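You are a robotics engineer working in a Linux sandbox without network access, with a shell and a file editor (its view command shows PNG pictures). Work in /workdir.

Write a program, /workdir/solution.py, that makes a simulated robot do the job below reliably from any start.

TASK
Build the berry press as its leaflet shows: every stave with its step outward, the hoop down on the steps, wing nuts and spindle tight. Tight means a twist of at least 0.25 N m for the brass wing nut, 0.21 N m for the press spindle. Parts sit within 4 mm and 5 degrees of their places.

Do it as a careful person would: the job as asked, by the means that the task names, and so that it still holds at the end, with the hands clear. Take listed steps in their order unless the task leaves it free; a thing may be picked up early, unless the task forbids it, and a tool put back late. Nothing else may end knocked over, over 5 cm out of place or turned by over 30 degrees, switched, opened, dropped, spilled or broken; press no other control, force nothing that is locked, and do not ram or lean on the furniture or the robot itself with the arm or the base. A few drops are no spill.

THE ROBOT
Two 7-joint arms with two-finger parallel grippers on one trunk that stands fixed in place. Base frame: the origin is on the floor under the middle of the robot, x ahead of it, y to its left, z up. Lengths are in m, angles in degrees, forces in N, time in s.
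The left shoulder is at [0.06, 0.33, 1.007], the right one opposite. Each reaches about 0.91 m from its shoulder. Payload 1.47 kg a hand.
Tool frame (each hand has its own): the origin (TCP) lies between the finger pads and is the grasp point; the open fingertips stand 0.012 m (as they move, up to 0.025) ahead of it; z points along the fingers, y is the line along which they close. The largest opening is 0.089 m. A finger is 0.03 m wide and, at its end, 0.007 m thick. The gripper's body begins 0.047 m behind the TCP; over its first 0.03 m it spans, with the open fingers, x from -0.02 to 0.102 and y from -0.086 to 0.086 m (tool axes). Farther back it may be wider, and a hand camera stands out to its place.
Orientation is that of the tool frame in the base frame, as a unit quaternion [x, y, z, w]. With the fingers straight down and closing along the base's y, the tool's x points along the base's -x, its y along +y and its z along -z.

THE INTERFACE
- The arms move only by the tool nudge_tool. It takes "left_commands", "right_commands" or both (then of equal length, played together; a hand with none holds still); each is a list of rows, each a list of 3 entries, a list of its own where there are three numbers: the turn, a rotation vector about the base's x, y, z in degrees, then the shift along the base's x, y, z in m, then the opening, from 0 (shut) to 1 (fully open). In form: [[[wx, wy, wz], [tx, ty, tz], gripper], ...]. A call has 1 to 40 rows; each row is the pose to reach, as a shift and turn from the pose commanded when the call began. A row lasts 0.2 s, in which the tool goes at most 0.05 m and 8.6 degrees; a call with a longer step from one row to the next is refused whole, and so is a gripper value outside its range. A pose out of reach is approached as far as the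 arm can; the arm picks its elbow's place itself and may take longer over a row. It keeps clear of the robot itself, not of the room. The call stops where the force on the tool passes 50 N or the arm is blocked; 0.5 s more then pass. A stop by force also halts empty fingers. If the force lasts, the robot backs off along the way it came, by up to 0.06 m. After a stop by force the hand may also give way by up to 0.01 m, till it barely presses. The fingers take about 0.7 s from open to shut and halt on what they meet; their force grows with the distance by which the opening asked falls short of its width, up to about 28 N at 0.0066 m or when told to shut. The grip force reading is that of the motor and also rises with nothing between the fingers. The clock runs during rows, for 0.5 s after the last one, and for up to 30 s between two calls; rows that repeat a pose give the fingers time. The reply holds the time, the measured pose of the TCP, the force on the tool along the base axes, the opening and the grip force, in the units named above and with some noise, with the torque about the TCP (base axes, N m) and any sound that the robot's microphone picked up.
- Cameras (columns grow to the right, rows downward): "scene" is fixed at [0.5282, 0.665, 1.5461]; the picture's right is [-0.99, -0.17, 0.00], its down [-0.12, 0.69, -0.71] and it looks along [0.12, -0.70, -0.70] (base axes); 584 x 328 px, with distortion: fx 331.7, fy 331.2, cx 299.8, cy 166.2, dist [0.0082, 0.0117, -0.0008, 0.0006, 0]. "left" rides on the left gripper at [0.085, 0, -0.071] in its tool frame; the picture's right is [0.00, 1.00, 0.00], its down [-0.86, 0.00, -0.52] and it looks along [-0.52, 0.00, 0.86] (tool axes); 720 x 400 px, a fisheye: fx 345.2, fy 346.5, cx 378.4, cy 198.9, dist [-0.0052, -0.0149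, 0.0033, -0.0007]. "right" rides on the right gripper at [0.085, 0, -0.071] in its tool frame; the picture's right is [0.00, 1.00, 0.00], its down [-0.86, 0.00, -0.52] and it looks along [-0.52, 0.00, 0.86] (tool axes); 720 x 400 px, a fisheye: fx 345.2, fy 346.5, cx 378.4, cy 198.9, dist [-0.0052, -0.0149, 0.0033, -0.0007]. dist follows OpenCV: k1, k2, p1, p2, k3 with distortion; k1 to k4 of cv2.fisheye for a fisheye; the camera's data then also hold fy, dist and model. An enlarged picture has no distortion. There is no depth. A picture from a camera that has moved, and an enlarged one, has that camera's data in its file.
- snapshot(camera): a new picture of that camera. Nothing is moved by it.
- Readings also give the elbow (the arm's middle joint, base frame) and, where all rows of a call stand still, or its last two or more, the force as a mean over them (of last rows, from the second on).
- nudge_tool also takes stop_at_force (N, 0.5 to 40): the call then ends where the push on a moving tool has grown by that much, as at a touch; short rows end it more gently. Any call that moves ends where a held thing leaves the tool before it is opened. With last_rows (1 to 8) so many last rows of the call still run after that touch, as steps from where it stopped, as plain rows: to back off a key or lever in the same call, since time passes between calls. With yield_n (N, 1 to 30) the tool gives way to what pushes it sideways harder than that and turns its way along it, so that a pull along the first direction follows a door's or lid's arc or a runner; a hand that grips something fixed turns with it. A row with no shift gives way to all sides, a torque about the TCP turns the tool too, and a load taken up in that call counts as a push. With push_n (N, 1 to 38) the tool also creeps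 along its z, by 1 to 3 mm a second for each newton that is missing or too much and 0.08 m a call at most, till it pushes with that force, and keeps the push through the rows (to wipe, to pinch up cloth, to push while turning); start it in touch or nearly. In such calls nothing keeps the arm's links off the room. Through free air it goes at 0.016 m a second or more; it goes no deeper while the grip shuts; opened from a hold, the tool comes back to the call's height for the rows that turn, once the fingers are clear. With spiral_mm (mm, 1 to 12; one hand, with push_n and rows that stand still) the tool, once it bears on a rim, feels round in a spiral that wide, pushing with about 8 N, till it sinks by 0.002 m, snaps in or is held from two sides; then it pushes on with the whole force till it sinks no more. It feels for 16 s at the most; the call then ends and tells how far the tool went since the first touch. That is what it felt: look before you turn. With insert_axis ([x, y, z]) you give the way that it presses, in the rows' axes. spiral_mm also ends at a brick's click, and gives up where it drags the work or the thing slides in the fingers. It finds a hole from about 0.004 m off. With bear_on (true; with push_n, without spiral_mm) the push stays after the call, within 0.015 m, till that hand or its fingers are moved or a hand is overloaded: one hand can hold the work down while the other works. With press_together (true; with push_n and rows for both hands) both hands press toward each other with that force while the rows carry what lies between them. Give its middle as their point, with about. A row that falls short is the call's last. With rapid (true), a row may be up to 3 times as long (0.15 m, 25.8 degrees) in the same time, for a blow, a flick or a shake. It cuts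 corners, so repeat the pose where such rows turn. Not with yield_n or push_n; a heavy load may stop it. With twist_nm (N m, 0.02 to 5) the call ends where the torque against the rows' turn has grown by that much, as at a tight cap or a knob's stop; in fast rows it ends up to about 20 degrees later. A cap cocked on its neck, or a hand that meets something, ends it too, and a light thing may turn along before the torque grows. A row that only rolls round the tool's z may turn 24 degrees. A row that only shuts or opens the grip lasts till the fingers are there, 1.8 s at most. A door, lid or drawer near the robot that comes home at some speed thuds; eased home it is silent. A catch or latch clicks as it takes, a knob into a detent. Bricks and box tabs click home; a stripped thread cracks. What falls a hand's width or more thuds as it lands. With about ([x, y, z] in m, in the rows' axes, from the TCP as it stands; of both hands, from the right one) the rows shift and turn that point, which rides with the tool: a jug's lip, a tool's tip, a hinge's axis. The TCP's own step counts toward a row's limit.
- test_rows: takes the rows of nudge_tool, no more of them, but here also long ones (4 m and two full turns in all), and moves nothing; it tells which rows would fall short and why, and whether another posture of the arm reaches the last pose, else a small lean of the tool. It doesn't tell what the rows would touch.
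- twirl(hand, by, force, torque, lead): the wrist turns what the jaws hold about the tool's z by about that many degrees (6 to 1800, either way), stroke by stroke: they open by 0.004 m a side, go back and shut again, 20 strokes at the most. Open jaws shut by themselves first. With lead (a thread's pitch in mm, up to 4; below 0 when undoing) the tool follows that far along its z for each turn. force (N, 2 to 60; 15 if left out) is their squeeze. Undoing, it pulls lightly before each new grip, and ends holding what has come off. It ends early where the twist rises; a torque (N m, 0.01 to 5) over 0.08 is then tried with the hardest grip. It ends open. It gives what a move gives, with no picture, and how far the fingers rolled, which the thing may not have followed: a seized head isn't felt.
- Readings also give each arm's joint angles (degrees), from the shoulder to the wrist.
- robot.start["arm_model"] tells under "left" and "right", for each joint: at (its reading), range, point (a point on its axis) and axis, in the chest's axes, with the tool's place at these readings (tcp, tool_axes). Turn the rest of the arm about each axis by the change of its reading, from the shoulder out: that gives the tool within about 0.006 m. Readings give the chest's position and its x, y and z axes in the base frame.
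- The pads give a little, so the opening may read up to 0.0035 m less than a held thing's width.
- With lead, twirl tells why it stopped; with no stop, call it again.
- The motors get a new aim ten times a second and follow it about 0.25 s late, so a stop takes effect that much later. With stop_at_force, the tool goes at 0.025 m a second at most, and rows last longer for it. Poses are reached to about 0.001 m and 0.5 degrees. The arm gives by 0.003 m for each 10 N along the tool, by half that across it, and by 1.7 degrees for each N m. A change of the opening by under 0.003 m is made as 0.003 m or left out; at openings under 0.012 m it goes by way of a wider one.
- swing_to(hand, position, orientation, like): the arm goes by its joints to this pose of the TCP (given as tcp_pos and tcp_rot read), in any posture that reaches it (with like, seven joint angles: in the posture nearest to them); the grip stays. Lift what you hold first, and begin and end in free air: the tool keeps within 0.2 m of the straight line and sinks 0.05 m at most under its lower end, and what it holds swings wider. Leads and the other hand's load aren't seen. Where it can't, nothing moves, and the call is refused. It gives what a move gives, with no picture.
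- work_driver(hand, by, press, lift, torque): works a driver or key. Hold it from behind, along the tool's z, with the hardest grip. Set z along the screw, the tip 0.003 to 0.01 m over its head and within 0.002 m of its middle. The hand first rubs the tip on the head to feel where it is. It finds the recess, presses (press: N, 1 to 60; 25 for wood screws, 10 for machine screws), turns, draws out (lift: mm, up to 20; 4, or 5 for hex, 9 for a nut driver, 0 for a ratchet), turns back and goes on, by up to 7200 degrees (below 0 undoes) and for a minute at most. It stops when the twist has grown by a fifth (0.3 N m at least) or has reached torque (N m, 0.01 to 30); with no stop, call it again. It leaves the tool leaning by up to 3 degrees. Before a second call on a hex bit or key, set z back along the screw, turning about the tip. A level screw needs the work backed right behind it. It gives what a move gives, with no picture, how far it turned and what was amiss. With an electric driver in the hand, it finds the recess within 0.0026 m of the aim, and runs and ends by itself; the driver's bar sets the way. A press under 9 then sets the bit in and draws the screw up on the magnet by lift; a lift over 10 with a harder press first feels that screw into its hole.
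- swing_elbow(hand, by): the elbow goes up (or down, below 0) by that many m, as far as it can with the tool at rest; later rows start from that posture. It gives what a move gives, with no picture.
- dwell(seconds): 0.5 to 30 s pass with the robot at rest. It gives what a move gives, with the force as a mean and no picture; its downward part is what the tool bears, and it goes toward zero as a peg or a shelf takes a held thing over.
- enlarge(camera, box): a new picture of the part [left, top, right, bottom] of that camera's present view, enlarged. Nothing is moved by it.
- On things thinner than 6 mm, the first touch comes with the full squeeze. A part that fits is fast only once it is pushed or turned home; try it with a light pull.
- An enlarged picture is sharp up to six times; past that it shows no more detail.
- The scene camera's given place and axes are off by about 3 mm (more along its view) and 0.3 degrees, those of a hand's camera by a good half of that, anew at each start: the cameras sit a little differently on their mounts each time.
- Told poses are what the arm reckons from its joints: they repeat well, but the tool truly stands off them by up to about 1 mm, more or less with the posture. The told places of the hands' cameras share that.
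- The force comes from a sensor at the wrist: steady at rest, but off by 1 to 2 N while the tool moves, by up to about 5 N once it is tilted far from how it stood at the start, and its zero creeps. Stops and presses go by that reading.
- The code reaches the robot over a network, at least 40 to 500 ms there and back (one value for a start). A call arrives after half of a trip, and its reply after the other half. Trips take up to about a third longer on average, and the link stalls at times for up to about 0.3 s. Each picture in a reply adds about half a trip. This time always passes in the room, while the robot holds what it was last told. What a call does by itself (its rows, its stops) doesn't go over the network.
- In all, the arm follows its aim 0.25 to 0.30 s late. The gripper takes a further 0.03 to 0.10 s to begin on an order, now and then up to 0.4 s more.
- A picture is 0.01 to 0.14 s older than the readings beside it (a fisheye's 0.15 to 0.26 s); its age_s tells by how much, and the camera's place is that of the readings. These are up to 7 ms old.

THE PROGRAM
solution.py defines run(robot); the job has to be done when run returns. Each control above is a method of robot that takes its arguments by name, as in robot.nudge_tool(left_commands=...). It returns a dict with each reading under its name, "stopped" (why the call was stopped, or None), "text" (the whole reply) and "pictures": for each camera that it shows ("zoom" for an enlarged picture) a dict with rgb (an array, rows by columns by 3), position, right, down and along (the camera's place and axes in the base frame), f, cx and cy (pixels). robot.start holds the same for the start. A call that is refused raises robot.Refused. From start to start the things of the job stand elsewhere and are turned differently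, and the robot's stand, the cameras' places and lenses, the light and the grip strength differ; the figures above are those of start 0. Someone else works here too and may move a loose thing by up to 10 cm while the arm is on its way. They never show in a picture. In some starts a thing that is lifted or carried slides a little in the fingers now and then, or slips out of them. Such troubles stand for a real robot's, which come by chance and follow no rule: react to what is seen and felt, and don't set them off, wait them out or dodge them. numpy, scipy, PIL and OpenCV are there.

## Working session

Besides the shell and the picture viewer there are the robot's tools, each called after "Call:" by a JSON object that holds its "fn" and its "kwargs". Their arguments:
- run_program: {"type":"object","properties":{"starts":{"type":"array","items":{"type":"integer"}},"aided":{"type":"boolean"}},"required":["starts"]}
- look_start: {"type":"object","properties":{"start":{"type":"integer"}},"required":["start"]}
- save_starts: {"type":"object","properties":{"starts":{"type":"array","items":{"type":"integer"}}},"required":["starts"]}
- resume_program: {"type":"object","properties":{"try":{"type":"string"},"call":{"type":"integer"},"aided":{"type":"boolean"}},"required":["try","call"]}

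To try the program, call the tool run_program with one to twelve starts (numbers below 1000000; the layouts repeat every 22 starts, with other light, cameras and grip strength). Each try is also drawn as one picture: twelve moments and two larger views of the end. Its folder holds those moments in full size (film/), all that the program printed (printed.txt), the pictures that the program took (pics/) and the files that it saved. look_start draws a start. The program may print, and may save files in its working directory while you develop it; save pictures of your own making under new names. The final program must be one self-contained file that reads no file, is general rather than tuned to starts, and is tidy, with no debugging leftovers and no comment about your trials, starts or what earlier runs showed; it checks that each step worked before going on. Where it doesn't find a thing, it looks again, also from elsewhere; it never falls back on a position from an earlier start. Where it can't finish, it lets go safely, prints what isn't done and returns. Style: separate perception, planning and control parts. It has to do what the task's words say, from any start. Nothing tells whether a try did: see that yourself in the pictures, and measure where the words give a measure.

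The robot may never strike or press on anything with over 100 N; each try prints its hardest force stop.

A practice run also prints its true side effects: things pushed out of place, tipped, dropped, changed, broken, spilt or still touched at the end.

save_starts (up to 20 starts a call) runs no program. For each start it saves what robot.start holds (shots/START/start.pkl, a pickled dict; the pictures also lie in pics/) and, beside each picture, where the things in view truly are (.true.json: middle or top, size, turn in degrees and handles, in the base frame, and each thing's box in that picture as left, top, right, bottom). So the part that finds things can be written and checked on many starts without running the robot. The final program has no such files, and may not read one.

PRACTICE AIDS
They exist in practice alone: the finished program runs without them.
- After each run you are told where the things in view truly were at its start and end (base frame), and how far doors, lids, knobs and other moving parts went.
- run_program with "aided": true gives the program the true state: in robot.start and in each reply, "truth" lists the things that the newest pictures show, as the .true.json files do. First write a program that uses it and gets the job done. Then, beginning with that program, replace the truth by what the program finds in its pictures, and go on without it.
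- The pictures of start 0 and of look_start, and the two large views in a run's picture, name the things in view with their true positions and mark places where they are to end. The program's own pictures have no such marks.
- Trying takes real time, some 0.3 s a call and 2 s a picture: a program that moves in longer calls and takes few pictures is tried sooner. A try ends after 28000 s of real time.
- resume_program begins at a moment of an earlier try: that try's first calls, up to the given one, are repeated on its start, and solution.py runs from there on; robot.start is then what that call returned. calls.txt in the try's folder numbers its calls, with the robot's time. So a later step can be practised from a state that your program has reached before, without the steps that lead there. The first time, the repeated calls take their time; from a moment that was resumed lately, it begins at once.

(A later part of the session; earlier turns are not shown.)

```bash
cd /workdir && cat src/32_search.py
```

```text
class Patch:
    """A rectangle of the table, divided into square cells."""

    def __init__(self, low, high, cell):
        self.low, self.cell = np.array(low[:2], float), cell
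        self.size = tuple(2 * np.ceil((np.array(high[:2]) - self.low) / cell / 2).astype(int))

    def points(self, z):
        cells = np.moveaxis(np.indices(self.size), 0, -1)
        return np.dstack([self.low + cells * self.cell, np.full(self.size, z)])

    def cells(self, points):
        cells = np.clip(np.rint((points[..., :2] - self.low) / self.cell), 0, np.array(self.size) - 1).astype(int)
        return cells[..., 0], cells[..., 1]

    def flattened(self, view, image, z):
        """An image of the view as it would lie on the level z."""
        back = inverse(view.pose)
        plane = np.column_stack([back[:3, 1] * self.cell, back[:3, 0] * self.cell, apply(back, [*self.low, z])])
        lens = np.array([[view.focal, 0, view.centre[0]], [0, view.focal, view.centre[1]], [0, 0, 1]])
        return cv2.warpPerspective(image, lens @ plane, self.size[::-1], flags=cv2.INTER_LINEAR | cv2.WARP_INVERSE_MAP)


class Search:
    """Finds parts in a patch by sliding their level edges and their colours over the views, each at its own height."""

    DIRECTIONS = 8
    LAYER = 3 * MM
    BORDER = 76

    def __init__(self, views, low, high, ground=None):
        self.views, self.patch = views, Patch(np.maximum(low[:2], WORK_AREA[0]), high, MM)
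        self.on_table = ground.inland[ground.PATCH.cells(self.patch.points(0)[::2, ::2])] > 0 if ground else True
        self.layers = {}

    def _mean(self, measure, level):
        """A measure of the views, averaged over those that show each spot of a level, in cells of 2 mm."""
        total, count = 0, 0.3
        for view in self.views:
            flatten = functools.partial(self.patch.flattened, view, z=TABLE + level * self.LAYER)
            seen = cv2.erode(flatten(view.clear), None, iterations=2)[::2, ::2]
            total += np.array([cv2.dilate(image, None)[::2, ::2] * seen for image in measure(view, flatten)])
            count += seen.astype(np.float32)
        return np.pad(total / count, ((0, 0), (self.BORDER,) * 2, (self.BORDER,) * 2))

    def _edges(self, level):
        def directed(view, flatten):
            tone = flatten(view.tone)
            dx, dy = (cv2.Sobel(tone, cv2.CV_32F, *order, scale=1 / 8) for order in ((0, 1), (1, 0)))
            doubled = [cv2.transform(product, np.ones((1, 3))) for product in (dx * dx - dy * dy, 2 * dx * dy)]
            power = cv2.magnitude(*doubled)
            direction = np.rint(cv2.phase(*doubled) * self.DIRECTIONS / (2 * np.pi)).astype(np.uint8) % self.DIRECTIONS
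            strength = power / (power + 0.04 ** 2)
            return [strength * (direction == k) for k in range(self.DIRECTIONS)]

        if level not in self.layers:
            edges = self._mean(directed, level)
            edges = np.maximum(edges, 0.7 * np.maximum(np.roll(edges, 1, 0), np.roll(edges, -1, 0)))
            self.layers[level] = np.rint(100 * edges - 60 * edges.mean(0)).astype(np.int8)
        return self.layers[level]

    def _colour(self, colour, level):
        return self._mean(lambda view, flatten: [flatten(view.colours[colour]).astype(np.float32)], level)[0].astype(np.int8)

    def _levels(self, points, coarseness=1):
        return np.rint((points[:, 2] - TABLE) / self.LAYER / coarseness).astype(int) * coarseness

    def _slide(self, images, points, yaw):
        rows, columns = np.array(self.patch.size) // 2
        total = np.zeros((rows, columns), np.int16)
        for image, (row, column, _) in zip(images, np.rint(apply(turn(Z * yaw), points) / (2 * MM)).astype(int) + self.BORDER):
            total += image[row:row + rows, column:column + columns]
        return total / np.float32(100 * len(points))

    def guesses(self, kind, rest, count):
        """The likeliest poses, with scores, of a part that rests in the given way."""
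        shape = kind.shape
        index = shape.outline(apply(inverse(rest), [0.003, 0.002, 3]))
        index = index[np.abs(shape.tangents[index] @ rest[2, :3]) < 0.7]
        index = np.random.default_rng(0).permutation(index)[:90]
        points, normals = apply(rest, shape.points[index]), heading(rest[:3, :3] @ shape.tangents[index].T) + 90
        edges = [self._edges(level) for level in self._levels(points)]
        colour_layer = functools.cache(self._colour)
        paint = [([colour_layer(colour, level) for level in self._levels(apply(rest, dots), 2)], apply(rest, dots))
                 for colour, dots in kind.paint_at(rest)]
        period = kind.period if abs(rest[2, 2]) > 0.99 else 360
        best, best_yaw = np.zeros((2, *np.array(self.patch.size) // 2), np.float32)
        for yaw in np.linspace(0, period, int(np.radians(period) * norm(points[:, :2], axis=1).max() / (5 * MM)) + 1, endpoint=False):
            directions = np.rint((normals + yaw) * self.DIRECTIONS / 180).astype(int) % self.DIRECTIONS
            score = self._slide([layer[direction] for layer, direction in zip(edges, directions)], points, yaw)
            for images, dots in paint:
                score *= self._slide(images, dots, yaw)
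            best_yaw[score > best] = yaw
            best = np.maximum(best, score)
        peaks = np.argwhere((best == cv2.dilate(best, np.ones((7, 7)))) & (best > 0.03) & self.on_table)
        peaks = peaks[np.argsort(-best[tuple(peaks.T)])[:count]]
        return [(best[tuple(peak)], shift([*self.patch.low + 2 * MM * peak, 0]) @ turn(Z * best_yaw[tuple(peak)]) @ rest) for peak in peaks]

    def find(self, kind, others, count=1, rests=None, heights=(0,)):
        """Up to `count` parts of a kind that are none of the other things, the surest first."""
        guesses = [guess for rest in rests or kind.rests for height in heights
                   for guess in self.guesses(kind, lifted(rest, height), count + 5)]
        things = []
        for _, pose in sorted(guesses, key=lambda guess: -guess[0]):
            thing = Thing(kind, pose)
            rivals = sum(norm((thing.middle - other.middle)[:2]) < 20 * MM for other in things)
            if len(things) < 4 * count + 12 and rivals < 4 and can_lie(thing, others):
                things.append(thing)
        for thing in things:
            lean = 0.1 if thing.pose[2, 2] > 0.999 else 8
            fit_pose(thing, self.views, others, slack=(5, 5, 4, lean, lean, 8), finest=0.5 * MM)
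            if lean > 1 or floats(thing, others):
                settle(thing, self.views, others)
            thing.likeness = likeness(thing, self.views, others)
        found = distinct(things)
        for seed in range(2 * (not rests and kind in SMALL_PARTS)):
            if sum(thing.likeness > SURE for thing in found) < count:
                found = distinct(thing if thing.likeness > SURE else tumbled(thing, self.views, others, seed)
                                 for thing in found[:count + 4])
        return [thing for thing in found if thing.likeness > LEAST_LIKENESS][:count]


LEAST_LIKENESS, SURE = 0.33, 0.55
LEAST_AGREEMENT = 0.5
WORK_AREA = (0.44, -0.6), (1.0, 0.52)


def surest_first(things):
    return sorted(things, key=lambda thing: -thing.likeness)


def distinct(things):
    """The things, the surest first, without those that overlap a surer one."""
    kept = []
    for thing in surest_first(things):
        if not overlaps(thing, kept):
            kept.append(thing)
    return kept


def overlaps(thing, others):
    """Whether a good part of the thing would lie inside the others."""
    points = apply(thing.pose, np.vstack([dots for _, dots in thing.kind.paint]))
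    return any((other.shape.distance(apply(inverse(other.pose), points)) < 0).mean() > 0.3
               or other.kind is thing.kind and norm((other.middle - thing.middle)[:2]) < 14 * MM
               for other in others if other is not thing)


def can_lie(thing, others):
    """Whether a thing would be neither inside the table or the others nor up in the air."""
    return sunk(thing, []) < 8 * MM and not overlaps(thing, others) and not floats(thing, others, 11 * MM)


def share_shown(thing, view, others, discount=0.0):
    """How much of a thing's outline a view would show; what it would show against the other things is discounted."""
    rays = apply(thing.pose, thing.shape.points[view.edges_of(thing, others)]) - view.eye
    backed = view.hidden(view.eye + rays * (TABLE - view.eye[2]) / rays[:, 2:], others).sum() if discount else 0
    return (len(rays) - discount * backed) / max(1, len(thing.shape.outline(apply(inverse(thing.pose), view.eye))))


def likeness(thing, views, others):
    """How well the views bear out both the edges and the colours of a thing, from 0 to 1; what is mostly hidden counts for less."""
    others = [other for other in others if other is not thing]
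    shares = []
    for colour, points in thing.kind.paint_at(thing.pose):
        points, samples = apply(thing.pose, points), [[0]]
        for view in views:
            pixels = view.project(points)
            pixels = np.rint(pixels[view.covers(pixels) & ~view.hidden(points, [*others, *view.fingers])]).astype(int)
            samples.append(view.colours[colour][pixels[:, 1], pixels[:, 0]])
        shares.append(np.concatenate(samples).mean())
    shown = sum(share_shown(thing, view, others, 0.5) for view in views)
    return agreement(thing, views, others, 0.7 * MM) * min(1, min(shares) / 80) * ramp(shown, 0.2, 1)


def tumbled(thing, views, others, seed):
    """The best fit for a thing that may lean on something in any attitude; its colours narrow the attitudes down."""
    def colouring(attitudes, middles):
        shares = 1
        for (colour, dots), view in itertools.product(thing.kind.paint, views):
            points = (dots - thing.shape.middle) @ attitudes.transpose(0, 2, 1) + middles[:, None]
            shares *= 1 + sample_image(view.colours[colour], view.project(points)).mean(1) / 100
        return shares

    views = [view for view in views if view.covers(view.project(thing.middle))]
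    chance, poses = np.random.default_rng(seed), []
    for attitude in Rotation.from_quat(chance.normal(size=(150, 4))).as_matrix():
        middle = thing.middle
        for spread in (1, 0.5, 0.25, 0.15):
            attitudes = Rotation.from_rotvec(chance.normal(0, 20 * spread, (150, 3)), degrees=True).as_matrix() @ attitude
            middles = middle + chance.normal(0, 5 * MM * spread, (150, 3))
            k = np.argmax(colouring(attitudes, middles))
            attitude, middle = attitudes[k], middles[k]
        poses.append(frame(middle - attitude @ thing.shape.middle, attitude[:, 1], attitude[:, 2]))
    trials = [thing.at(thing.pose) for _ in range(3)]
    for k, trial in enumerate(trials):
        best_fit(trial, poses[k::3], views, others, (5, 5, 5, 15, 15, 15))
        trial.likeness = likeness(trial, views, others)
    return surest_first([thing, *(trial for trial in trials if can_lie(trial, others))])[0]


class Ground:
    """Where the table is, and how high the things on it stand that are no part of the kit."""

    PATCH = Patch((0.3, -0.75), (1.1, 0.65), 4 * MM)

    def __init__(self, views, things):
        seen, bare, foreign, white = np.zeros((4, *self.PATCH.size))
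        kit = np.zeros(self.PATCH.size, np.uint8)
        for thing in things:
            kit[self.PATCH.cells(thing.middle)] = 1
        kit = self._filled(cv2.convexHull(cv2.findNonZero(kit)))
        for view in views:
            visible = self.PATCH.flattened(view, view.clear * view.beside(things, 9), TABLE) > 0
            hues = self.PATCH.flattened(view, cv2.blur(cv2.merge(view.hues()), (5, 5)), TABLE)
            if (visible & kit).any():
                light, redness, yellowness = cv2.split(hues - np.median(hues[visible & kit], 0))
                seen += visible
                bare += visible & (np.hypot(redness, yellowness) < 0.1) & (light > -0.9) & (light < 0.25)
                foreign += visible & ((np.hypot(redness, yellowness) > 0.2) | (light > 0.55))
                white += visible & (light > 0.25) & (redness + yellowness < -0.2)
        wood = cv2.morphologyEx(((bare > 0.6 * seen) | kit).astype(np.uint8), cv2.MORPH_OPEN, disc(5))
        labels = cv2.connectedComponents(wood)[1]
        corners = cv2.boxPoints(cv2.minAreaRect(cv2.findNonZero(wood * (labels == np.bincount(labels[kit]).argmax()))))
        table = self._filled(np.rint(corners).astype(np.int32))
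        self.inland = cv2.distanceTransform(table.astype(np.uint8), cv2.DIST_L2, 5) * self.PATCH.cell
        blots = cv2.connectedComponents(cv2.morphologyEx((bare < 0.2 * seen).astype(np.uint8) * table, cv2.MORPH_OPEN, disc(2)))[1]
        large = np.bincount(blots.ravel())[blots] * self.PATCH.cell ** 2 > 0.015
        clutter = (np.isin(blots, blots[foreign > 0.6 * seen]) | large) & (blots > 0)
        sheets = cv2.morphologyEx((white > 0.7 * seen).astype(np.uint8), cv2.MORPH_OPEN, disc(1))
        sheets = cv2.morphologyEx(cv2.morphologyEx(sheets, cv2.MORPH_CLOSE, disc(10)), cv2.MORPH_OPEN, np.ones((2, 15)))
        self.heights = TABLE + np.maximum(0.025 * clutter, self._leaning(sheets * cv2.dilate(table.astype(np.uint8), disc(8))))

    def _filled(self, corners):
        return cv2.fillConvexPoly(np.zeros(self.PATCH.size, np.uint8), corners, 1) > 0

    def _leaning(self, sheets):
        """Heights of leaflets that stand on their near edges and lean away from the robot."""
        behind = np.cumsum(np.maximum.accumulate(sheets * (self.PATCH.points(0)[..., 0] > 0.65)), 0) * self.PATCH.cell
        return np.minimum(2.5 * behind, 0.27)

    def from_edge(self, points):
        """How far inside the table's edge the outermost of the points lies."""
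        return self.inland[self.PATCH.cells(np.asarray(points))].min()


def staves_in(rack, views, others):
    """The staves that stand in a rack, each turned the way that its step shows."""
    staves = [Thing(STAVE, levelled(rack.pose) @ shift(slot)) for slot in RACK_SLOTS]
    for stave in staves * 2:
        around = [other for other in [*others, rack, *staves] if other is not stave]
        ways = [Thing(STAVE, stave.pose @ turn(Z * angle)) for angle in (0, 180)]
        for way in ways:
            fit_pose(way, views, around, 2 * MM, (1, 1, 0.5, 0.3, 0.3, 1), finest=0.5 * MM)
            way.likeness = likeness(way, views, around)
        best = surest_first(ways)[0]
        stave.pose, stave.likeness = best.pose, best.likeness
    return staves


def find_kit(views):
    """The things of the kit that overhead views show."""
    search, things = Search(views, *WORK_AREA), []
    for kind in (PAN, HOOP, PLATE, BEAM):
        things += search.find(kind, things, rests=kind.rests[:1])
    racks = [(rack, staves_in(rack, views, things)) for rack in search.find(RACK, things, 3)]
    for rack, staves in sorted(racks, key=lambda pair: -sum(stave.likeness for stave in pair[1]))[:2]:
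        things += [rack, *(stave for stave in staves if stave.likeness > LEAST_LIKENESS)]
    things += search.find(BOARD, things)
    things += search.find(TUBE, things, 2, TUBE.rests[:1], [BOARD_TOP])
    things += search.find(SPINDLE, things, heights=[0, 0.7 * BOARD_TOP])
    things += search.find(NUT, things, 2, heights=[0, BOARD_TOP])
    for kind, count in missing_from(things).items():
        things += search.find(kind, things, count, heights=[0, BOARD_TOP])
    return things


def missing_from(things):
    short = {kind: count - sum(thing.kind is kind for thing in things) for kind, count in PARTS_LIST.items()}
    return {kind: count for kind, count in short.items() if count > 0}


def track(search, movable, things, wanted):
    """Brings the wanted thing, and the other movable ones that a search's views show, up to date."""
    views, doubtful = search.views, []
    for thing in sorted(movable, key=lambda thing: thing.kind in PARTS_LIST):
        before, well_shown = thing.pose, any(share_shown(thing, view, things) > 0.6 for view in views)
        if thing is not wanted and not well_shown:
            continue
        thing.likeness = max((2 * refit(thing, views, things) - 0.9) * well_shown, likeness(thing, views, things))
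        if thing.likeness < LEAST_LIKENESS:
            thing.pose = before
        if thing.kind not in PARTS_LIST:
            if thing.likeness < LEAST_LIKENESS:
                adopt(thing, search.find(thing.kind, [other for other in things if other is not thing]), LEAST_LIKENESS + 0.1)
            for rider in (other for other in movable if other.kind in PARTS_LIST):
                if thing.shape.distance(apply(inverse(before) @ rider.pose, rider.shape.corners)).min() < 2 * MM:
                    rider.pose = thing.pose @ inverse(before) @ rider.pose
        elif thing.likeness < SURE:
            doubtful.append(thing)
    sure = [thing for thing in things if thing not in doubtful]
    for thing in surest_first(doubtful):
        if thing is wanted or thing.likeness < LEAST_LIKENESS:
            least = LEAST_LIKENESS + 0.1 if thing is wanted else SURE
            adopt(thing, search.find(thing.kind, sure, rests=thing.kind.rests[:1], heights=[0, BOARD_TOP]), least)
            adopt(thing, search.find(thing.kind, sure, heights=[0, BOARD_TOP, RACK_TOP, PAN_TOP, BASKET_TOP, BEAM_TOP]), least)
        sure.append(thing)


def adopt(thing, finds, least):
    """Gives a thing the pose of a find that is clearly more like it."""
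    for find in finds:
        if find.likeness > max(thing.likeness + 0.1, least):
            thing.pose, thing.likeness = find.pose, find.likeness
```

```bash
cd /workdir && cat src/60_job.py
```

```text
# ======================================================================================================================
# The job
# ======================================================================================================================

class Impasse(Exception):
    """The job cannot be finished."""


class Bench:
    """The two hands, and what is known of the things on the table.

    `built` has each fitted part's pose in the pan's frame; `seats` are those that are still to be filled.
    """

    SURVEY = {"left": [(0.69, 0.36), (0.54, 0.27), (0.69, 0.15), (0.54, 0.05)],
              "right": [(0.54, -0.44), (0.69, -0.36), (0.54, -0.22), (0.69, -0.12)]}
    SECOND_SURVEY = {"left": [(0.6, 0.48), (0.75, 0.27), (0.46, 0.16), (0.62, 0.02)],
                     "right": [(0.62, -0.55), (0.75, -0.42), (0.46, -0.32), (0.75, -0.24), (0.6, -0.08)]}

    def __init__(self, robot):
        readings = dict(robot.start)
        self.hands = [Hand(robot, side, readings) for side in ("left", "right")]
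        self.arms = [hand.arm for hand in self.hands]
        self.things, self.built, self.seats, self.ground = [], {}, leaflet_seats(), None

    def loose(self, kind=None):
        return [thing for thing in self.things if thing not in self.built and kind in (None, thing.kind)]

    @property
    def pan(self):
        return self.loose(PAN)[0]

    def relief(self, *without):
        """The heights of all things but the given ones, and of the hands that hold any of them."""
        busy = [hand.gripper for hand in self.hands if hand.load and hand.load not in without]
        return Relief(self.ground, [thing for thing in self.things if thing not in without] + busy)

    @staticmethod
    def rest_pose(hand):
        """Tool pose out of the other hand's way, with the camera turned toward the middle of the table."""
        return displaced(tool_pose([0.5, 0.42 * hand.arm.sign, 1.06], 0, 25), -X * 30 * hand.arm.sign, 0)

    @staticmethod
    def overhead(hand, x, y):
        """Tool pose that has the camera high over a spot, or as near to that as the arm gets."""
        pose = tool_pose(Z * 0, 0, 31 + 60 * max(0, 0.69 - x))
        return hand.arm.within_reach(shift([x, y, 1.16] - apply(pose, CAMERA[:3, 3])) @ pose)

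    def travel(self, hand, end, again=False):
        """Takes a hand over everything to a pose, or to as near above it as is clear; an arm that has flipped over is set right first."""
        relief, points = self.relief(hand.load), hand.points
        ends = [lifted(end, max(0, relief.rise(apply(end, points), margin))) for margin in (5, 2, 1)]
        end = hand.arm.within_reach(next(filter(hand.arm.reaches, ends), ends[0]))
        if apart(hand.pose, end) < 2 * MM and norm(rotation_between(hand.pose, end)) < 1.5 and not hand.tangled:
            return
        planner = RoutePlanner(relief, hand.arm, points)
        route = None if hand.tangled else planner.best(hand.pose, end, hand.reading("joint angles")[6])
        if route is None:
            hand.move(*planner.way_up(hand.pose), step=0.005, stop_at_force=15)
            hand.untangle()
            route = planner.best(hand.pose, end, hand.reading("joint angles")[6])
        if route is None:
            raise Setback("there is no clear way for the hand")
        roomy, tight = planner.split(route) if hand.load else (route, [])
        if hand.move(*roomy) or apart(hand.pose, roomy[-1]) > 0.012:
            if again or not hand.tangled:
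                raise Setback("the hand was held up on its way")
            self.travel(hand, end, True)
        elif tight and hand.move(*tight, step=0.005, stop_at_force=7):
            hand.move(roomy[-1], step=0.01)

    def use(self, arm):
        """Gets the other hand out of the way; returns the hand of the arm."""
        for hand in self.hands:
            if hand.arm is not arm and not hand.load:
                self.travel(hand, self.rest_pose(hand))
        return self.hands[self.arms.index(arm)]

    def views_over(self, hand, spots):
        views = []
        hand.width = FULL_OPENING
        for spot in spots:
            if self.ground:
                self.travel(hand, self.overhead(hand, *spot))
            else:
                hand.move(self.overhead(hand, *spot))
            views.append(hand.look())
        return views

    def survey(self, spots):
        return [view for hand in self.hands if not hand.load for view in self.views_over(self.use(hand.arm), spots[hand.side])]

    def take_stock(self):
        """Calibrates the cameras and finds all parts of the kit."""
        waiting = list(self.hands)
        for hand in self.hands * 2:
            with contextlib.suppress(Setback):
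                if hand in waiting:
                    hand.swing(hand.arm.posture(self.overhead(hand, *self.SURVEY[hand.side][0])).joints)
                    waiting.remove(hand)
        views = []
        for hand in self.hands:
            own = self.views_over(hand, self.SURVEY[hand.side])
            hand.move(self.rest_pose(hand))
            hand.mount = camera_mount(own)
            for view in own:
                view.pose = view.told @ hand.mount
            views += own
        self.things = find_kit(views)
        if missing_from(self.things):
            for hand in self.hands:
                views += self.views_over(hand, self.SECOND_SURVEY[hand.side])
                hand.move(self.rest_pose(hand))
            self.things = find_kit(views)
        if missing_from(self.things):
            raise Impasse("not found: " + ", ".join(kind.name for kind in missing_from(self.things)))
        self.ground = Ground(views, self.things)

    def views_around(self, place):
        hand = min((hand for hand in self.hands if not hand.load), key=lambda hand: norm(place - hand.arm.shoulder))
        spots = [(max(place[0] + dx, 0.46), place[1] + dy * hand.arm.sign) for dx, dy in ((-0.1, -0.06), (0.02, 0.07))]
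        return self.views_over(self.use(hand.arm), spots)

    def locate(self, part, places, enough=0.47):
        """Finds a part again: around some places and then, unless what shows there is like it enough, all over the table."""
        places = np.array(places[:1] if norm((places[-1] - places[0])[:2]) < 0.06 else places)
        views = [view for place in places for view in self.views_around(place)]
        if part.kind is self.seats[0].kind and norm((places[-1] - self.pan.middle)[:2]) < 0.16:
            self.seek_in_seat(part, self.seats[0], views[-2:])
        track(Search(views, places.min(0) - 0.27, places.max(0) + 0.27, self.ground), self.loose(), self.things, part)
        for spots, least in ((self.SURVEY, enough), (self.SECOND_SURVEY, LEAST_LIKENESS)):
            if part.likeness < least:
                views += self.survey(spots)
                track(Search(views, *WORK_AREA, self.ground), self.loose(), self.things, part)
        self.follow_pan()
        if part.likeness < LEAST_LIKENESS:
            raise Impasse(f"the {part.kind.name} is not to be found")

    def seek_in_seat(self, part, seat, views):
        """Takes a part that was lost over the press to have dropped into its seat, if the views show it there."""
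        self.register(views[0])
        dropped, others = part.at(self.pan.pose @ seat.pose), [thing for thing in self.things if thing is not part]
        fit_seated(dropped, dropped.pose, seat.entry, views, others)
        if likeness(dropped, views, others) > LEAST_LIKENESS + 0.1:
            part.pose = dropped.pose

    def follow_pan(self):
        self.pan.pose = levelled(self.pan.pose)
        for part, place in self.built.items():
            part.pose = self.pan.pose @ place

    def register(self, view):
        """Corrects the pose of the press to what a view shows; returns their agreement. A level view tells no distance."""
        before, level = lifted(self.pan.pose, TABLE - self.pan.pose[2, 3]), view.pose[2, 2] > -0.3
        slack = (2, 0.03, 0.5, 0.05, 0.05, 0.05) if level else (4, 4, 0.5, 0.05, 0.05, 0.7)
        pan, others = self.pan.at(before), [thing for thing in self.things if thing is not self.pan]
        score = fit_pose(pan, [view], others, 4 * MM, slack, frame(pan.middle, pan.middle - view.eye, Z))
        if score > LEAST_AGREEMENT:
            self.pan.pose = pan.pose
        nudged = [displaced(before, Z * yaw, [x, y, 0]) for x, y, yaw in box(*[np.linspace(-0.012, 0.012, 5)] * 2, (-5, 0, 5))]
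        if score < 0.7 and not level and best_fit(pan, nudged, [view], others, slack) > max(score + 0.12, 0.72):
            self.pan.pose = pan.pose
        self.follow_pan()
        return score

    def watch(self, hand):
        """Views of the press from the hand that works at it and, from the side, from the other one."""
        view, other = hand.look(), self.hands[hand is self.hands[0]]
        self.register(view)
        side = other.look(np.vstack([apply(self.pan.pose, PAN.shape.corners), hand.pose[:3, 3]]))
        side.fingers.append(hand.gripper)
        return [view, side] if align(side, self.pan, self.things) > LEAST_AGREEMENT else [view]

    def measure(self, hand, views):
        """Finds how the load sits in a hand; returns whether that is much as it was thought to be."""
        part, before = hand.load, hand.load.pose
        fit_held(part, hand.pose, hand.opening, views, self.things, inverse(hand.grasp.tool))
        if part.kind is STAVE and len(views) > 1:
            tell_ends(part, views, self.things, 12)
        hand.hold = inverse(hand.pose) @ part.pose
        return norm(apply(part.pose - before, part.shape.corners), axis=1).max() < 5 * MM


class Handler:
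    """Takes parts up, puts them down, and recovers from setbacks."""

    ATTEMPTS = 18
    EASY = 6

    def __init__(self, bench):
        self.bench = bench
        self.part = self.origin = None
        self.shunned = []

    def persist(self, step, *arguments):
        """Repeats a step till it reports success; after a setback, the part in question is put down and found again."""
        setback = None
        for attempt in range(self.ATTEMPTS):
            try:
                if setback and self.part:
                    self.recover(setback, thorough=attempt % 3 == 2)
                setback = None
                if step(*arguments):
                    self.shunned.clear()
                    return
            except Setback as error:
                setback = error
                print(f"Setback: {setback}.")
        raise Impasse(setback or "a step did not come off")

    def recover(self, setback, thorough):
        for hand in self.bench.hands:
            if hand.load is self.part:
                self.put_aside(hand)
        places = setback.places or [self.part.middle]
        if self.origin is not None:
            self.part.pose, self.origin = self.origin, None
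        self.bench.locate(self.part, places, 0.75 if thorough else SURE)

    def plan(self, part, ends, entry, arms=None):
        planner = GraspPlanner(self.bench.relief(part), arms or self.bench.arms, part.kind, entry, part.kind.firm_grips)
        return planner.best([part.pose], ends, self.shunned)

    def choose(self, parts, ends, entry):
        """The first of some parts that has an easy transfer, else the one with the least hard, and that transfer."""
        best = parts[0], None
        for part in parts:
            transfer = self.plan(part, ends, entry)
            if transfer and transfer.cost < self.EASY:
                return part, transfer
            if transfer and (best[1] is None or transfer.cost < best[1].cost - 1):
                best = part, transfer
        return best

    def close_in(self, hand, part, pose, opening=0.0):
        """Takes an open hand to a pose near a part, and makes sure of how that lies: from two sides unless it is upright."""
        hand.width, views = max(0.06, opening), []
        sideways = unit(pose[:3, 1] * [1, 1, 0])
        aside = shift(sideways * np.copysign(0.07, sideways @ hand.arm.inward(pose)) + Z * 0.03) @ pose
        for stop in [pose] if is_upright(part.pose) else [aside, pose]:
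            self.bench.travel(hand, stop)
            if hand.tangled:
                self.bench.travel(hand, stop)
            views.append(hand.look(apply(part.pose, part.shape.corners)))
        if refit(part, views, self.bench.things) < LEAST_AGREEMENT + 0.12 * (part.kind is NUT):
            raise Setback(f"the {part.kind.name} is not where it was")

    def sight(self, hand, part, transfer):
        """Takes a close look at a part that is to be grasped; returns the tool pose for that."""
        grasp, planned = transfer.grasp, transfer.start @ transfer.grasp.tool
        self.shunned.append(planned)
        self.close_in(hand, part, planned @ transfer.approach, grasp.opening)
        change, pads = part.pose @ inverse(self.origin), apply(planned, Z * 0.015)
        tool = (shift(apply(change, pads)) @ turn(Z * (heading((change @ planned)[:3, 1]) - heading(planned[:3, 1])))
                @ shift(-pads) @ planned)
        if apart(tool, planned) > 3 * MM or norm(rotation_between(self.origin, part.pose)) > 4:
            room = self.bench.relief(part).clearance(apply(tool, hand_points(grasp.width, grasp.opening)))
            tipped = angle_between(change[:3, 2], Z) > 15 and is_upright(self.origin)
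            if tipped or not (room and hand.arm.reaches(tool) and is_sound(part.shape, inverse(tool) @ part.pose, grasp.width)):
                self.part = None
                raise Setback(f"the {part.kind.name} needs another grasp")
        part.pose = change @ transfer.start
        return tool

    def grasp(self, part, transfer):
        """Closes a hand on a part; returns that hand. A part that rolls up between the fingers is let settle there first."""
        self.part, self.origin = part, part.pose
        hand, grasp = self.bench.use(transfer.arm), transfer.grasp
        tool = self.sight(hand, part, transfer)
        hand.width = grasp.opening
        before = tool @ transfer.approach
        hand.move_over(before)
        hand.move(before, tool, step=0.005, stop_at_force=7)
        if apart(hand.pose, tool) > 3.5 * MM or not -4.5 * MM < hand.grip(0) - grasp.width < 2.8 * MM:
            hand.grip(min(grasp.opening, hand.opening + 5 * MM))
            hand.release(grasp.opening, transfer.approach)
            raise Setback(f"the fingers did not get round the {part.kind.name}")
        self.shunned.pop()
        hand.load, hand.grasp = part, grasp
        hand.hold = shift(apply(inverse(hand.pose), tool[:3, 3]) * [1, 0, 1]) @ inverse(tool) @ part.pose
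        return hand

    def take(self, part, transfer):
        """Lifts a part; one that sticks or slides toward the fingertips is set back."""
        hand = self.grasp(part, transfer)
        start, opening = hand.aim, hand.opening
        if hand.move(lifted(start, 0.04), step=0.01) or hand.opening < opening - 3 * MM:
            hand.feel(start, 4)
            hand.release(transfer.grasp.opening, transfer.approach)
            raise Setback(f"the {part.kind.name} did not come along")
        return hand

    def let_go(self, hand, retreat):
        """Lets go of a load; of the spindle widely where there is room, lest its bar come down on the fingers."""
        self.origin, wide = None, 0.07
        roomy = (hand.load and hand.load.kind is SPINDLE
                 and self.bench.relief(hand.load).clearance(apply(hand.pose, hand_points(wide, wide))))
        hand.release(wide if roomy else hand.grasp.opening, retreat)

    def put_down(self, hand, end, retreat):
        self.bench.travel(hand, lifted(end, HOVER) @ inverse(hand.hold))
        if not self.bench.measure(hand, [hand.look()]):
            self.bench.travel(hand, lifted(end, HOVER) @ inverse(hand.hold))
        tool = end @ inverse(hand.hold)
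        hand.feel(tool, 4, beyond=0.012)
        self.let_go(hand, retreat)

    def put_aside(self, hand):
        """Leaves the load of a hand on a free spot of the table: steadily, else as it is held, else with the fingers down."""
        self.part, kind = hand.load, hand.load.kind
        relief = self.bench.relief(hand.load)
        planner, grasp = GraspPlanner(relief, [hand.arm], kind, HOVER), hand.grasp._replace(tool=inverse(hand.hold))
        rests = [*steady_rests(kind), kind.resting(self.part.pose), kind.resting(tool_pose(Z * 0) @ hand.hold)]
        for drop, rest, margin in itertools.product((0, 0.008, 0.025), rests, (12, 5)):
            poses = sum(resting_places(self.part, rest, relief, hand.arm, 8, margin), [])
            end = planner.best_end(hand.arm, grasp, [lifted(pose, drop) @ twin for pose in poses for twin in kind.twins])
            if end is not None:
                return self.put_down(hand, end, shift(-Z * GraspPlanner.VIEWING))
        raise Impasse(f"there is no room to put the {kind.name} down")

    def ferry(self, part, ends, entry):
        """Moves a part that cannot go straight to its place to where it is easier to take, or else one that crowds it."""
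        bench, moved = self.bench, part
        transfer = plan_ferry(bench.relief(part), bench.arms, part, ends, entry, self.shunned)
        for other in bench.loose():
            if not transfer and other is not part and other.kind in SMALL_PARTS and gap_between(other, part) < 0.025:
                moved, transfer = other, plan_removal(bench.relief(other), bench.arms, other, part)
        if transfer:
            self.put_down(self.take(moved, transfer), transfer.end, transfer.retreat)
        else:
            self.push(part)
        bench.locate(self.part, [self.part.middle])

    def push(self, part):
        """Pushes a part that cannot be grasped where it lies into the open."""
        self.part, self.origin = part, part.pose
        plan = plan_push(self.bench.relief(part), self.bench.arms, part, self.shunned)
        if plan is None:
            raise Setback(f"there is no way to take the {part.kind.name}")
        arm, start, end = plan
        hand = self.bench.use(arm)
        self.close_in(hand, part, lifted(start, 0.045))
        self.origin = None
        self.shunned.append(shift(part.middle))
        hand.grip(0)
        if hand.feel(start, 5) < 4 * MM:
            hand.move(lifted(end, (hand.aim - start)[2, 3]), step=0.005, stop_at_force=5, yield_n=4)
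        hand.move(lifted(hand.aim, 0.035), step=0.01)
        part.pose = shift((end - start)[:3, 3]) @ part.pose


class Assembly:
    """Goes through the steps of the leaflet."""

    def __init__(self, robot):
        self.bench = Bench(robot)
        self.handler = Handler(self.bench)
        self.seats = self.bench.seats
        self.pulls = 0

    def build(self):
        self.bench.take_stock()
        for step in (self.lift_beam, self.draw_pan_near, self.lay_beam_aside):
            self.handler.persist(step)
        self.seats[:12] = [seat for half in (self.seats[:6], self.seats[6:12]) for seat in sorted(half, key=self.nearness)]
        while self.seats:
            self.handler.persist(self.install, self.seats[0])
            if self.seats[0].kind in THREADS:
                self.handler.persist(self.tighten, self.seats[0], self.handler.part)
            self.seats.pop(0)

    def withdraw(self):
        """Puts down what is still held and takes both hands clear."""
        for hand in self.bench.hands * 2 if self.bench.ground else ():
            with contextlib.suppress(Setback, Impasse):
                if hand.load:
                    self.handler.put_aside(hand)
            with contextlib.suppress(Setback):
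                self.bench.travel(hand, self.bench.rest_pose(hand))

    def lift_beam(self):
        """Holds the beam out of the pan's way."""
        beam = self.bench.loose(BEAM)[0]
        for arm in self.bench.arms:
            transfer = self.handler.plan(beam, [beam.pose], 0.06, [arm])
            if transfer:
                hand = self.handler.take(beam, transfer)
                self.bench.travel(hand, tool_pose([0.68, 0.31 * arm.sign, 0.92], 0 if abs(heading(hand.pose[:3, 0])) < 150 else 180))
                break
        return True

    def draw_pan_near(self):
        """Gives the pan a pull toward where the hands reach all of it; returns True once none is needed."""
        bench, pan = self.bench, self.bench.pan
        hand = next(hand for hand in bench.hands[::-1] if not hand.load)
        relief = bench.relief(pan, *(other.load for other in bench.hands))
        pull = DragPlanner(relief, bench.arms, pan, bench.loose(STAVE)).best(hand.arm)
        if pull is None or self.pulls == 3:
            return True
        transfer, way = pull
        self.handler.grasp(pan, transfer)
        self.pulls += 1
        with contextlib.suppress(Setback):
            hand.drag([pose @ inverse(hand.hold) for pose in way[1:]])
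        hand.grasp = hand.grasp._replace(opening=hand.grasp.width + 6 * MM)
        self.handler.let_go(hand, transfer.retreat)
        bench.locate(pan, [pan.middle])
        return False

    def lay_beam_aside(self):
        for hand in self.bench.hands:
            if hand.load:
                self.handler.put_aside(self.bench.use(hand.arm))
                self.bench.locate(self.handler.part, [self.handler.part.middle])
        return True

    def nearness(self, seat):
        """Within a step of the leaflet the far seats come first, while there is room to lean the hand."""
        return -min(norm((self.bench.pan.pose @ seat.pose)[:2, 3] - arm.shoulder[:2]) for arm in self.bench.arms)

    def candidates(self, seat):
        """The loose parts for a seat, the fittest first: each hand serves the seats on its own side."""
        pan, (left, right) = self.bench.pan, self.bench.arms

        def leftness(point):
            return norm(point - right.shoulder) - norm(point - left.shoulder)

        def unfitness(part):
            distance = norm((part.middle - pan.pose[:3, 3])[:2])
            return distance > 0.1, (part.middle[1] > pan.pose[1, 3]) != (match.middle[1] > pan.pose[1, 3]), part.pose[2, 2] < 0.9, distance

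        parts = sorted(self.bench.loose(seat.kind), key=lambda part: leftness(part.middle))
        places = [leftness((pan.pose @ other.pose)[:3, 3]) for other in self.seats if other.kind is seat.kind]
        match = parts[sum(place < places[0] for place in places)]
        return sorted(parts, key=unfitness)

    def install(self, seat):
        """Brings a part to its seat, or a stage nearer; returns whether it now sits there."""
        bench, handler = self.bench, self.handler
        place, parts = bench.pan.pose @ seat.pose, self.candidates(seat)
        if any(self.accept(seat, part) for part in parts):
            return True
        if seat.kind is HOOP and apart(parts[0].pose, place) < 0.02:
            return self.inspect(self.press_down(parts[0]), seat, parts[0])
        twins = [turn(Z * angle) for angle in range(0, 360, 20)] if seat.kind in THREADS else seat.kind.twins
        ends, entry = [lifted(place, seat.gap) @ twin for twin in twins], seat.entry - seat.gap + HOVER
        strayed = norm((parts[0].middle - bench.pan.pose[:3, 3])[:2]) < 0.1
        part, transfer = handler.choose(parts[:1 if strayed else 4], ends, entry)
        if transfer is None:
            handler.ferry(part, ends, entry)
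            return False
        hand = handler.take(part, transfer)
        handler.shunned.append(transfer.end @ transfer.grasp.tool)
        end = frame(transfer.end[:3, 3], (handler.shunned[-1] @ hand.hold)[:3, 1], Z) if seat.kind in THREADS else transfer.end
        self.insert(hand, seat, inverse(bench.pan.pose) @ end, entry)
        handler.let_go(hand, transfer.retreat)
        return self.inspect(hand, seat, part)

    def insert(self, hand, seat, place, entry):
        """Lowers the load of a hand from the height `entry` to a place in the pan's frame."""
        bench = self.bench
        for _ in range(4):
            bench.travel(hand, lifted(bench.pan.pose @ place, entry) @ inverse(hand.hold))
            if not bench.measure(hand, bench.watch(hand)):
                continue
            tool, beyond = bench.pan.pose @ place @ inverse(hand.hold), 5 * MM * (seat.gap < 0.01)
            if bench.relief(hand.load).rise(apply(tool, hand.gripper.shape.skin), 0) > 3 * MM:
                break
            if hand.feel(tool, 5, beyond) < 3.5 * MM:
                return
            if hand.work_in(tool[2, 3], beyond):
                bench.measure(hand, bench.watch(hand))
                if abs(hand.load.pose[2, 2]) > 0.97 and norm((hand.load.pose - bench.pan.pose @ place)[:2, 3]) < 8 * MM:
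                    return
            hand.move(lifted(hand.pose, entry - (hand.pose - tool)[2, 3]), step=0.008)
        raise Setback(f"{seat.name} did not go in")

    def inspect(self, hand, seat, part):
        """Looks how a part that was let go over its seat has settled; returns True if it sits there."""
        bench, views = self.bench, self.bench.watch(hand)
        if (fit_seated(part, bench.pan.pose @ seat.pose, seat.gap + 0.008, views, bench.things) < LEAST_AGREEMENT
                or not self.accept(seat, part)):
            raise Setback(f"{seat.name} is not seen in its place")
        return True

    def accept(self, seat, part):
        """Counts a part as built in if it sits in its seat, or on its thread. The beam then serves as a landmark with the pan."""
        bench = self.bench
        if not sits(part, bench.pan.pose @ seat.pose, seat.gap + 3 * MM if seat.kind in THREADS else 0):
            return False
        self.handler.part, bench.built[part] = part, inverse(bench.pan.pose) @ part.pose
        if seat.kind is BEAM:
            bench.things.remove(part)
            bench.pan.shape = bench.pan.shape.joined(part.shape, seat.pose[:3, 3])
        return True

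    def press_down(self, hoop):
        """Presses with shut fingers on the high side of a hoop that has stuck on the staves; returns the hand."""
        self.handler.part = hoop
        rim = max(apply(hoop.pose, circle(0.0775, 0.016)), key=lambda point: point[2])
        poses = [frame(rim + Z * fingertip(0), sign * (rim - hoop.middle), -Z) for sign in (1, -1)]
        arm, tool = easiest(self.bench.arms, poses)
        hand = self.bench.use(arm)
        hand.grip(0)
        self.bench.travel(hand, lifted(tool, HOVER))
        hand.feel(tool, 15, beyond=0.03)
        hand.move(lifted(hand.aim, 0.06), step=0.02)
        hand.grip(0.06)
        return hand

    def tighten(self, seat, part):
        """Screws a part down from above; returns whether it ended tight on its seat."""
        bench, thread = self.bench, THREADS[seat.kind]
        width, span = seat.kind.grips[0].width, np.ptp(part.shape.corners[:, 0])
        stance = tool_pose(Z * (3.5 * MM + fingertip(width)))
        arm, tool = easiest(bench.arms, [levelled(part.pose) @ twin @ stance for twin in seat.kind.twins])
        hand = bench.use(arm)
        hand.width = span + 10 * MM
        bench.travel(hand, arm.leaned_into_reach(lifted(tool, 0.05), 0.05))
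        self.inspect(hand, seat, part)
        place = bench.pan.pose @ seat.pose
        tool = min((levelled(part.pose) @ twin @ stance for twin in seat.kind.twins), key=lambda pose: norm(pose - hand.pose))
        hand.move(lifted(tool, 0.024))
        if hand.feel(tool, 7) > 3.5 * MM:
            raise Setback(f"the fingers did not get round {seat.name}")
        tight = hand.screw(thread, (place @ stance)[2, 3])
        hand.move(lifted(hand.aim, 0.024), arm.leaned_into_reach(lifted(hand.aim, 0.05), 0.05), step=0.02)
        return self.inspect(hand, seat, part) and tight and sits(part, bench.pan.pose @ seat.pose)


def run(robot):
    assembly = Assembly(robot)
    try:
        assembly.build()
        print("The berry press is built.")
    except (Setback, Impasse) as reason:
        print(f"Stopped, because {reason}. Not done: {', '.join(seat.name for seat in assembly.seats)}.")
    finally:
        assembly.withdraw()
```

```bash
cd /workdir && cat dev/allfind.py; cat dev/dry.py; cat dev/mischief.py; cat dev/retrack.py; ls runs | tr '\n' ' '; ls pics | head -80 | tr '\n' ' '
```

```text
exec(open('dev/dv.py').read())
import pickle,resource
runs=sorted(d.split('/')[-1] for p in (sys.argv[2] if len(sys.argv)>2 else '019,020,021').split(',') for d in glob.glob(f'runs/{p}*'))
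for r in runs[int(sys.argv[1])::2]:
    try: vs=runviews(r,0,20)
    except Exception as e: print(r,'skip',e); continue
    if len(vs)<8: print(r,'only',len(vs)); continue
    t0=time.process_time()
    th=find_kit(vs); g=Ground(vs,th); L=int(r.split("start")[1])%22
    pickle.dump(([(t.kind.name,t.pose) for t in th],g.inland,g.heights),open(f'tmp/W_{L:02d}.pkl','wb'))
    print(r,'L%d'%L,{k.name:v for k,v in missing_from(th).items()} or '','yaw%d'%heading(th[0].pose[:3,0]),' '.join('%s%.2f%s'%(t.kind.name[:2],t.likeness,'/%d'%angle_between(t.pose[:3,2],Z) if t.pose[2,2]<.99 else '') for t in th if t.kind is not STAVE),'st %.2f'%min(t.likeness for t in th if t.kind is STAVE),'%ds'%(time.process_time()-t0),flush=True)
"""planner-only dry run: python dev/dry.py LAYOUT..."""
import glob,sys,pickle,time,traceback,os
for f in sorted(glob.glob('/workdir/src/[1-9]*.py')): exec(compile(open(f).read(),f,'exec'))
KINDS={k.name:k for k in (PAN,STAVE,RACK,HOOP,PLATE,TUBE,BOARD,BEAM,NUT,SPINDLE)}
def tilt(p): return round(angle_between(p[:3,2],-Z))
OUT=[]
def print(*a): OUT.append('\n  !!'+' '.join(map(str,a))[:90])
def put(h,p,q=None):
    r=h.readings; r[h.side+'_tcp_pos']=p[:3,3]; r[h.side+'_tcp_rot']=Rotation.from_matrix(p[:3,:3]).as_quat(); h.aim=p
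    if q is not None: r[h.side+'_joint angles']=q
    if h.load: h.load.pose=p@h.hold
def play(h,poses,**o):
    for p in poses:
        q=h.arm.posture(p,h.reading('joint angles')[6]); put(h,p,q and q.joints)
        if q is None: OUT.append('UNREACH')
    h.readings[h.side+'_opening']=h.width or W[0]
W=[0]; Hand.play=play; Hand.look=lambda *a:None; Hand.swing=lambda h,q:(put(h,h.arm.pose(q),q),OUT.append('swing'))
_feel=Hand.feel; Hand.feel=lambda h,t,f,beyond=0:_feel(h,t,f)
refit=lambda *a:1; Bench.watch=lambda *a:None; Bench.measure=lambda *a:True
def fit_seated(t,place,*a): t.pose=frame(place[:3,3],t.pose[:3,1],Z); return 1
Hand.screw=lambda *a:True
def locate(b,part,places,e=0):
    place=places[0]
    hand=min((h for h in b.hands if not h.load),key=lambda h:norm(place-h.arm.shoulder)); b.views_over(b.use(hand.arm),[(max(place[0],.46),place[1])])
Bench.locate=locate
_g=Handler.grasp
def grasp(s,part,t):
    W[0]=t.grasp.width; own=hand_points(t.grasp.width,t.grasp.opening); R=s.bench.relief(part)
    if t.cost>4 or part.kind is PAN or s.ferrying: OUT.append('%s:%s%.1f/%d>%d/r%d,%d%s'%('F-'*s.ferrying+part.kind.name[:3],'LR'[t.arm.sign<0],t.cost,tilt(t.start@t.grasp.tool),tilt(t.end@t.grasp.tool),*(R.clearance(apply(p@t.grasp.tool,own)) for p in(t.start,t.end)),'/w%d'%(t.grasp.width*1000)*(t.grasp.width!=part.kind.grips[0][2])))
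    return _g(s,part,t)
Handler.grasp=grasp
_fe=Handler.ferry; Handler.ferrying=0; Handler.ATTEMPTS=4
def ferry(s,*a):
    s.ferrying=1
    try: _fe(s,*a)
    finally: s.ferrying=0
Handler.ferry=ferry
class R: Refused=KeyError
def dry(L,edit=None,first=0):
    R.start={'chest position':[0,0,1.007],'pictures':{'left':1,'right':1}}
    for s in('left','right'): R.start.update({s+'_tcp_pos':[0,0,0],s+'_tcp_rot':[0,0,0,1],s+'_opening':.0888,s+'_ft_force':[0,0,0]})
    A=Assembly(R); b=A.bench; th,inl,h=pickle.load(open(f'/workdir/tmp/W_{L:02d}.pkl','rb')); b.ground=Ground.__new__(Ground); b.ground.inland,b.ground.heights=inl,h
    b.things=[Thing(KINDS[n],p) for n,p in th]; b.take_stock=lambda:None
    for h in b.hands: p=b.rest_pose(h); put(h,p,h.arm.posture(p).joints)
    if edit: edit(A)
    t0=time.process_time(); OUT.clear()
    try: A.build(); A.withdraw()
    except (Setback,Impasse) as e: print('FAILED',e,A.seats[0].name)
    except Exception: traceback.print_exc()
    sys.stdout.write('L%d %ds pan%s rod%d %s\n'%(L,time.process_time()-t0,(*(b.pan.pose[:2,3]*1000).astype(int).tolist(),int(heading(b.pan.pose[:3,0]))),1000*max(min(norm((r-a.shoulder)[:2]) for a in b.arms) for r in apply(b.pan.pose,RODS)),' '.join(k for k,_ in itertools.groupby(OUT)))); sys.stdout.flush()
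    return A
if __name__=='__main__' and 'dry' in sys.argv[0]:
    for L in sys.argv[1:]: dry(int(L))
# dev only: lets parts fall on the way, to rehearse the recovery paths
_R=[None]; _DONE=set()
_take=Handler.take; _travel=Bench.travel
def take(self,part,transfer):
    hand=_take(self,part,transfer); seat=self.bench.seats[0]
    if _R[0] is None: _R[0]=np.random.default_rng(int(abs(part.middle).sum()*1e7))
    hand.fall=None
    if part.kind is seat.kind and seat.name not in _DONE:
        _DONE.add(seat.name)
        if part.kind is not STAVE or _R[0].random()<.3: hand.fall=_R[0].uniform(0,.2)
    return hand
def travel(self,hand,end,again=False):
    if hand.load and getattr(hand,'fall',None) is not None:
        length,hand.fall=hand.fall,None
        route=RoutePlanner(self.relief(hand.load),hand.arm,hand.points).best(hand.pose,hand.arm.within_reach(lifted(end,.01)),hand.reading('joint angles')[6])
        if route:
            ps=[p for pr in zip([hand.aim,*route],route) for p in interpolate(*pr,.01)]
            d=np.cumsum([apart(a,b) for a,b in zip(ps,ps[1:])]); k=min(np.searchsorted(d,length),len(ps)//2)
            hand.move(*ps[:k+1][::-3][::-1]); load,hand.load=hand.load,None
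            log('!! DROP',_N[0],load.kind.name,_p(load.pose))
            hand.grip(min(hand.opening+.012,.088)); hand.move(*ps[k:][::-3][::-1]); hand.load=load; hand.grip(0)
    return _travel(self,hand,end,again)
Handler.take=take; Bench.travel=travel
_persist2=Handler.persist
def persist2(self,step,*a):
    if step.__name__=='tighten' and a[0].name in _SKIP: return
    try: _persist2(self,step,*a)
    except Impasse as e:
        print('IMPASSE',e)
        if not a or a[0].kind in (BEAM,TUBE): raise
        _SKIP.add(a[0].name); b=self.bench; A[0].withdraw()
        if step.__name__=='install':
            p=self.part if self.part and self.part.kind is a[0].kind and self.part not in b.built else b.loose(a[0].kind)[0]; b.built[p]=inverse(b.pan.pose)@p.pose
_SKIP=set(); Handler.persist=persist2
"""re-runs the track after a print: python dev/retrack.py RUN:N ..."""
exec(open('/workdir/dev/dv.py').read())
import re,time,os,pickle
JOINED=PAN.shape.joined(BEAM.shape,Z*.129); T=[]
def case(a):
    r,n=a.split(':'); r=r if '_' in r else '043_start'+r; n=int(n); d='/workdir/runs/'+r
    th,g,hs=state(r,n); raw=pickle.load(open(f'{d}/s{n:03d}.pkl','rb'))[0]; loose=[t for t,x in zip(th,raw) if not x[2]]
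    if not any(t.kind is BEAM for t in th): th[0].shape=JOINED
    c=0
    for l in open(d+'/log.txt'):
        m=re.match(r'#(\d+)',l); c=int(m[1]) if m else c
        m=re.match(r'    refit (.*) \((\S+) (\S+) (\S+) y(\S+) t(\S+)\)',l)
        if m and c<=n: last=m
        if c>n and 'TRACK' in l and '*' in l: break
    same=[t for t in loose if t.kind.name==last[1]]; o=np.array(last.groups()[1:],float)
    w=max(same,key=lambda t:t.middle[2])
    if w.middle[2]>.82 and floats(w,th): w.pose=shift(o[:3]*MM)@turn(Z*o[3])@turn(X*o[4])
    else: w=min(same,key=lambda t:norm(t.pose[:3,3]-o[:3]*MM))
    return w,runviews(r,n+1,c),loose,th,g
if __name__=='__main__':
  for a in sys.argv[1:]:
    w,V,loose,th,g=case(a); mid=np.mean([v.eye for v in V],0)+X*.04; t0=time.time(); old={t:t.middle for t in loose}; r=.27+.1*(len(V)>2)
    track(Search(V,mid-r,mid+r,g),loose,th,w)
    print(a,w.kind.name,(w.middle*1000).astype(int),'tilt %d like %.2f'%(angle_between(w.pose[:3,2],Z),w.likeness),np.round([share_shown(w,v,[t for t in th if t is not w],.5) for v in V],2),'%ds'%(time.time()-t0),[(t.kind.name,int(norm(t.middle-old[t])*1000),round(float(t.likeness),2)) for t in loose if t is not w and norm(t.middle-old[t])>.006],flush=True)
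    for v in V[:int(os.environ.get('NV',1))]:
        im=v.rgb[:,:,::-1].copy()
        for t in loose:
            for u in v.project(apply(t.pose,t.shape.points[v.edges_of(t,th)])): cv2.circle(im,tuple(np.round(u*16).astype(int)),14,(255,0,255) if t is w else (0,255,0),-1,cv2.LINE_AA,4)
        cv2.putText(im,a,(8,30),0,1,(255,255,0),2); T.append(im)
  while len(T)%3: T.append(T[0]*0)
  cv2.imwrite('/workdir/tmp/%s.png'%os.environ.get('OUT','m'),cv2.resize(np.vstack([np.hstack(T[i:i+3]) for i in range(0,len(T),3)]),None,fx=.6,fy=.6,interpolation=cv2.INTER_AREA))
002_start1 004_start0 005_start0 006_start15 008_start15 009_start22 009_start23 009_start24 009_start25 009_start26 009_start27 009_start28 009_start29 009_start30 009_start31 009_start32 010_start29 010_start33 011_start31 011_start34 011_start38 012_start23 012_start24 013_start23 013_start24 014_start23 015_start23 016_start23 016_start24 016_start28 017_start28 018_start28 019_start35 019_start36 019_start39 019_start40 020_start44 020_start45 020_start46 020_start47 020_start48 020_start49 020_start50 020_start51 020_start52 020_start53 020_start54 020_start55 021_start45 021_start49 021_start55 021_start56 021_start59 021_start60 021_start63 021_start64 021_start65 022_start66 022_start67 022_start68 022_start69 022_start75 022_start77 022_start79 022_start81 022_start82 023_start103 023_start70 023_start71 023_start72 023_start73 023_start74 023_start76 023_start88 023_start97 024_start73 024_start74 024_start82 025_start101 025_start110 025_start78 025_start80 025_start83 025_start84 025_start85 025_start86 025_start87 026_start103 026_start110 026_start76 026_start86 027_start104 027_start108 027_start125 027_start132 027_start154 027_start89 027_start90 027_start91 027_start99 028_start111 028_start112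 028_start114 028_start115 028_start116 028_start117 028_start118 028_start119 028_start120 029_start115 030_start133 030_start134 030_start137 030_start138 030_start140 030_start141 030_start144 030_start145 030_start146 031_start156 031_start163 031_start167 031_start170 031_start171 031_start172 031_start173 031_start174 031_start175 032_start176 032_start177 032_start179 032_start180 032_start181 032_start182 032_start183 032_start184 032_start186 033_start187 033_start188 033_start190 033_start191 033_start193 033_start198 033_start206 033_start220 033_start242 034_start264 034_start265 034_start266 034_start267 034_start268 034_start269 034_start270 034_start271 035_start272 035_start273 035_start274 035_start275 035_start276 035_start277 035_start278 036_start275 036_start279 036_start280 036_start281 036_start282 036_start283 036_start284 036_start285 036_start286 037_start287 037_start301 037_start302 037_start307 037_start308 037_start323 037_start330 037_start345 037_start352 038_start323 039_start400 039_start401 039_start402 039_start403 039_start404 039_start405 039_start406 039_start407 040_start323 040_start404 041_start404 042_start404 043_start1 043_start12 043_start16 043_start19 043_start4 043_start9 
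```

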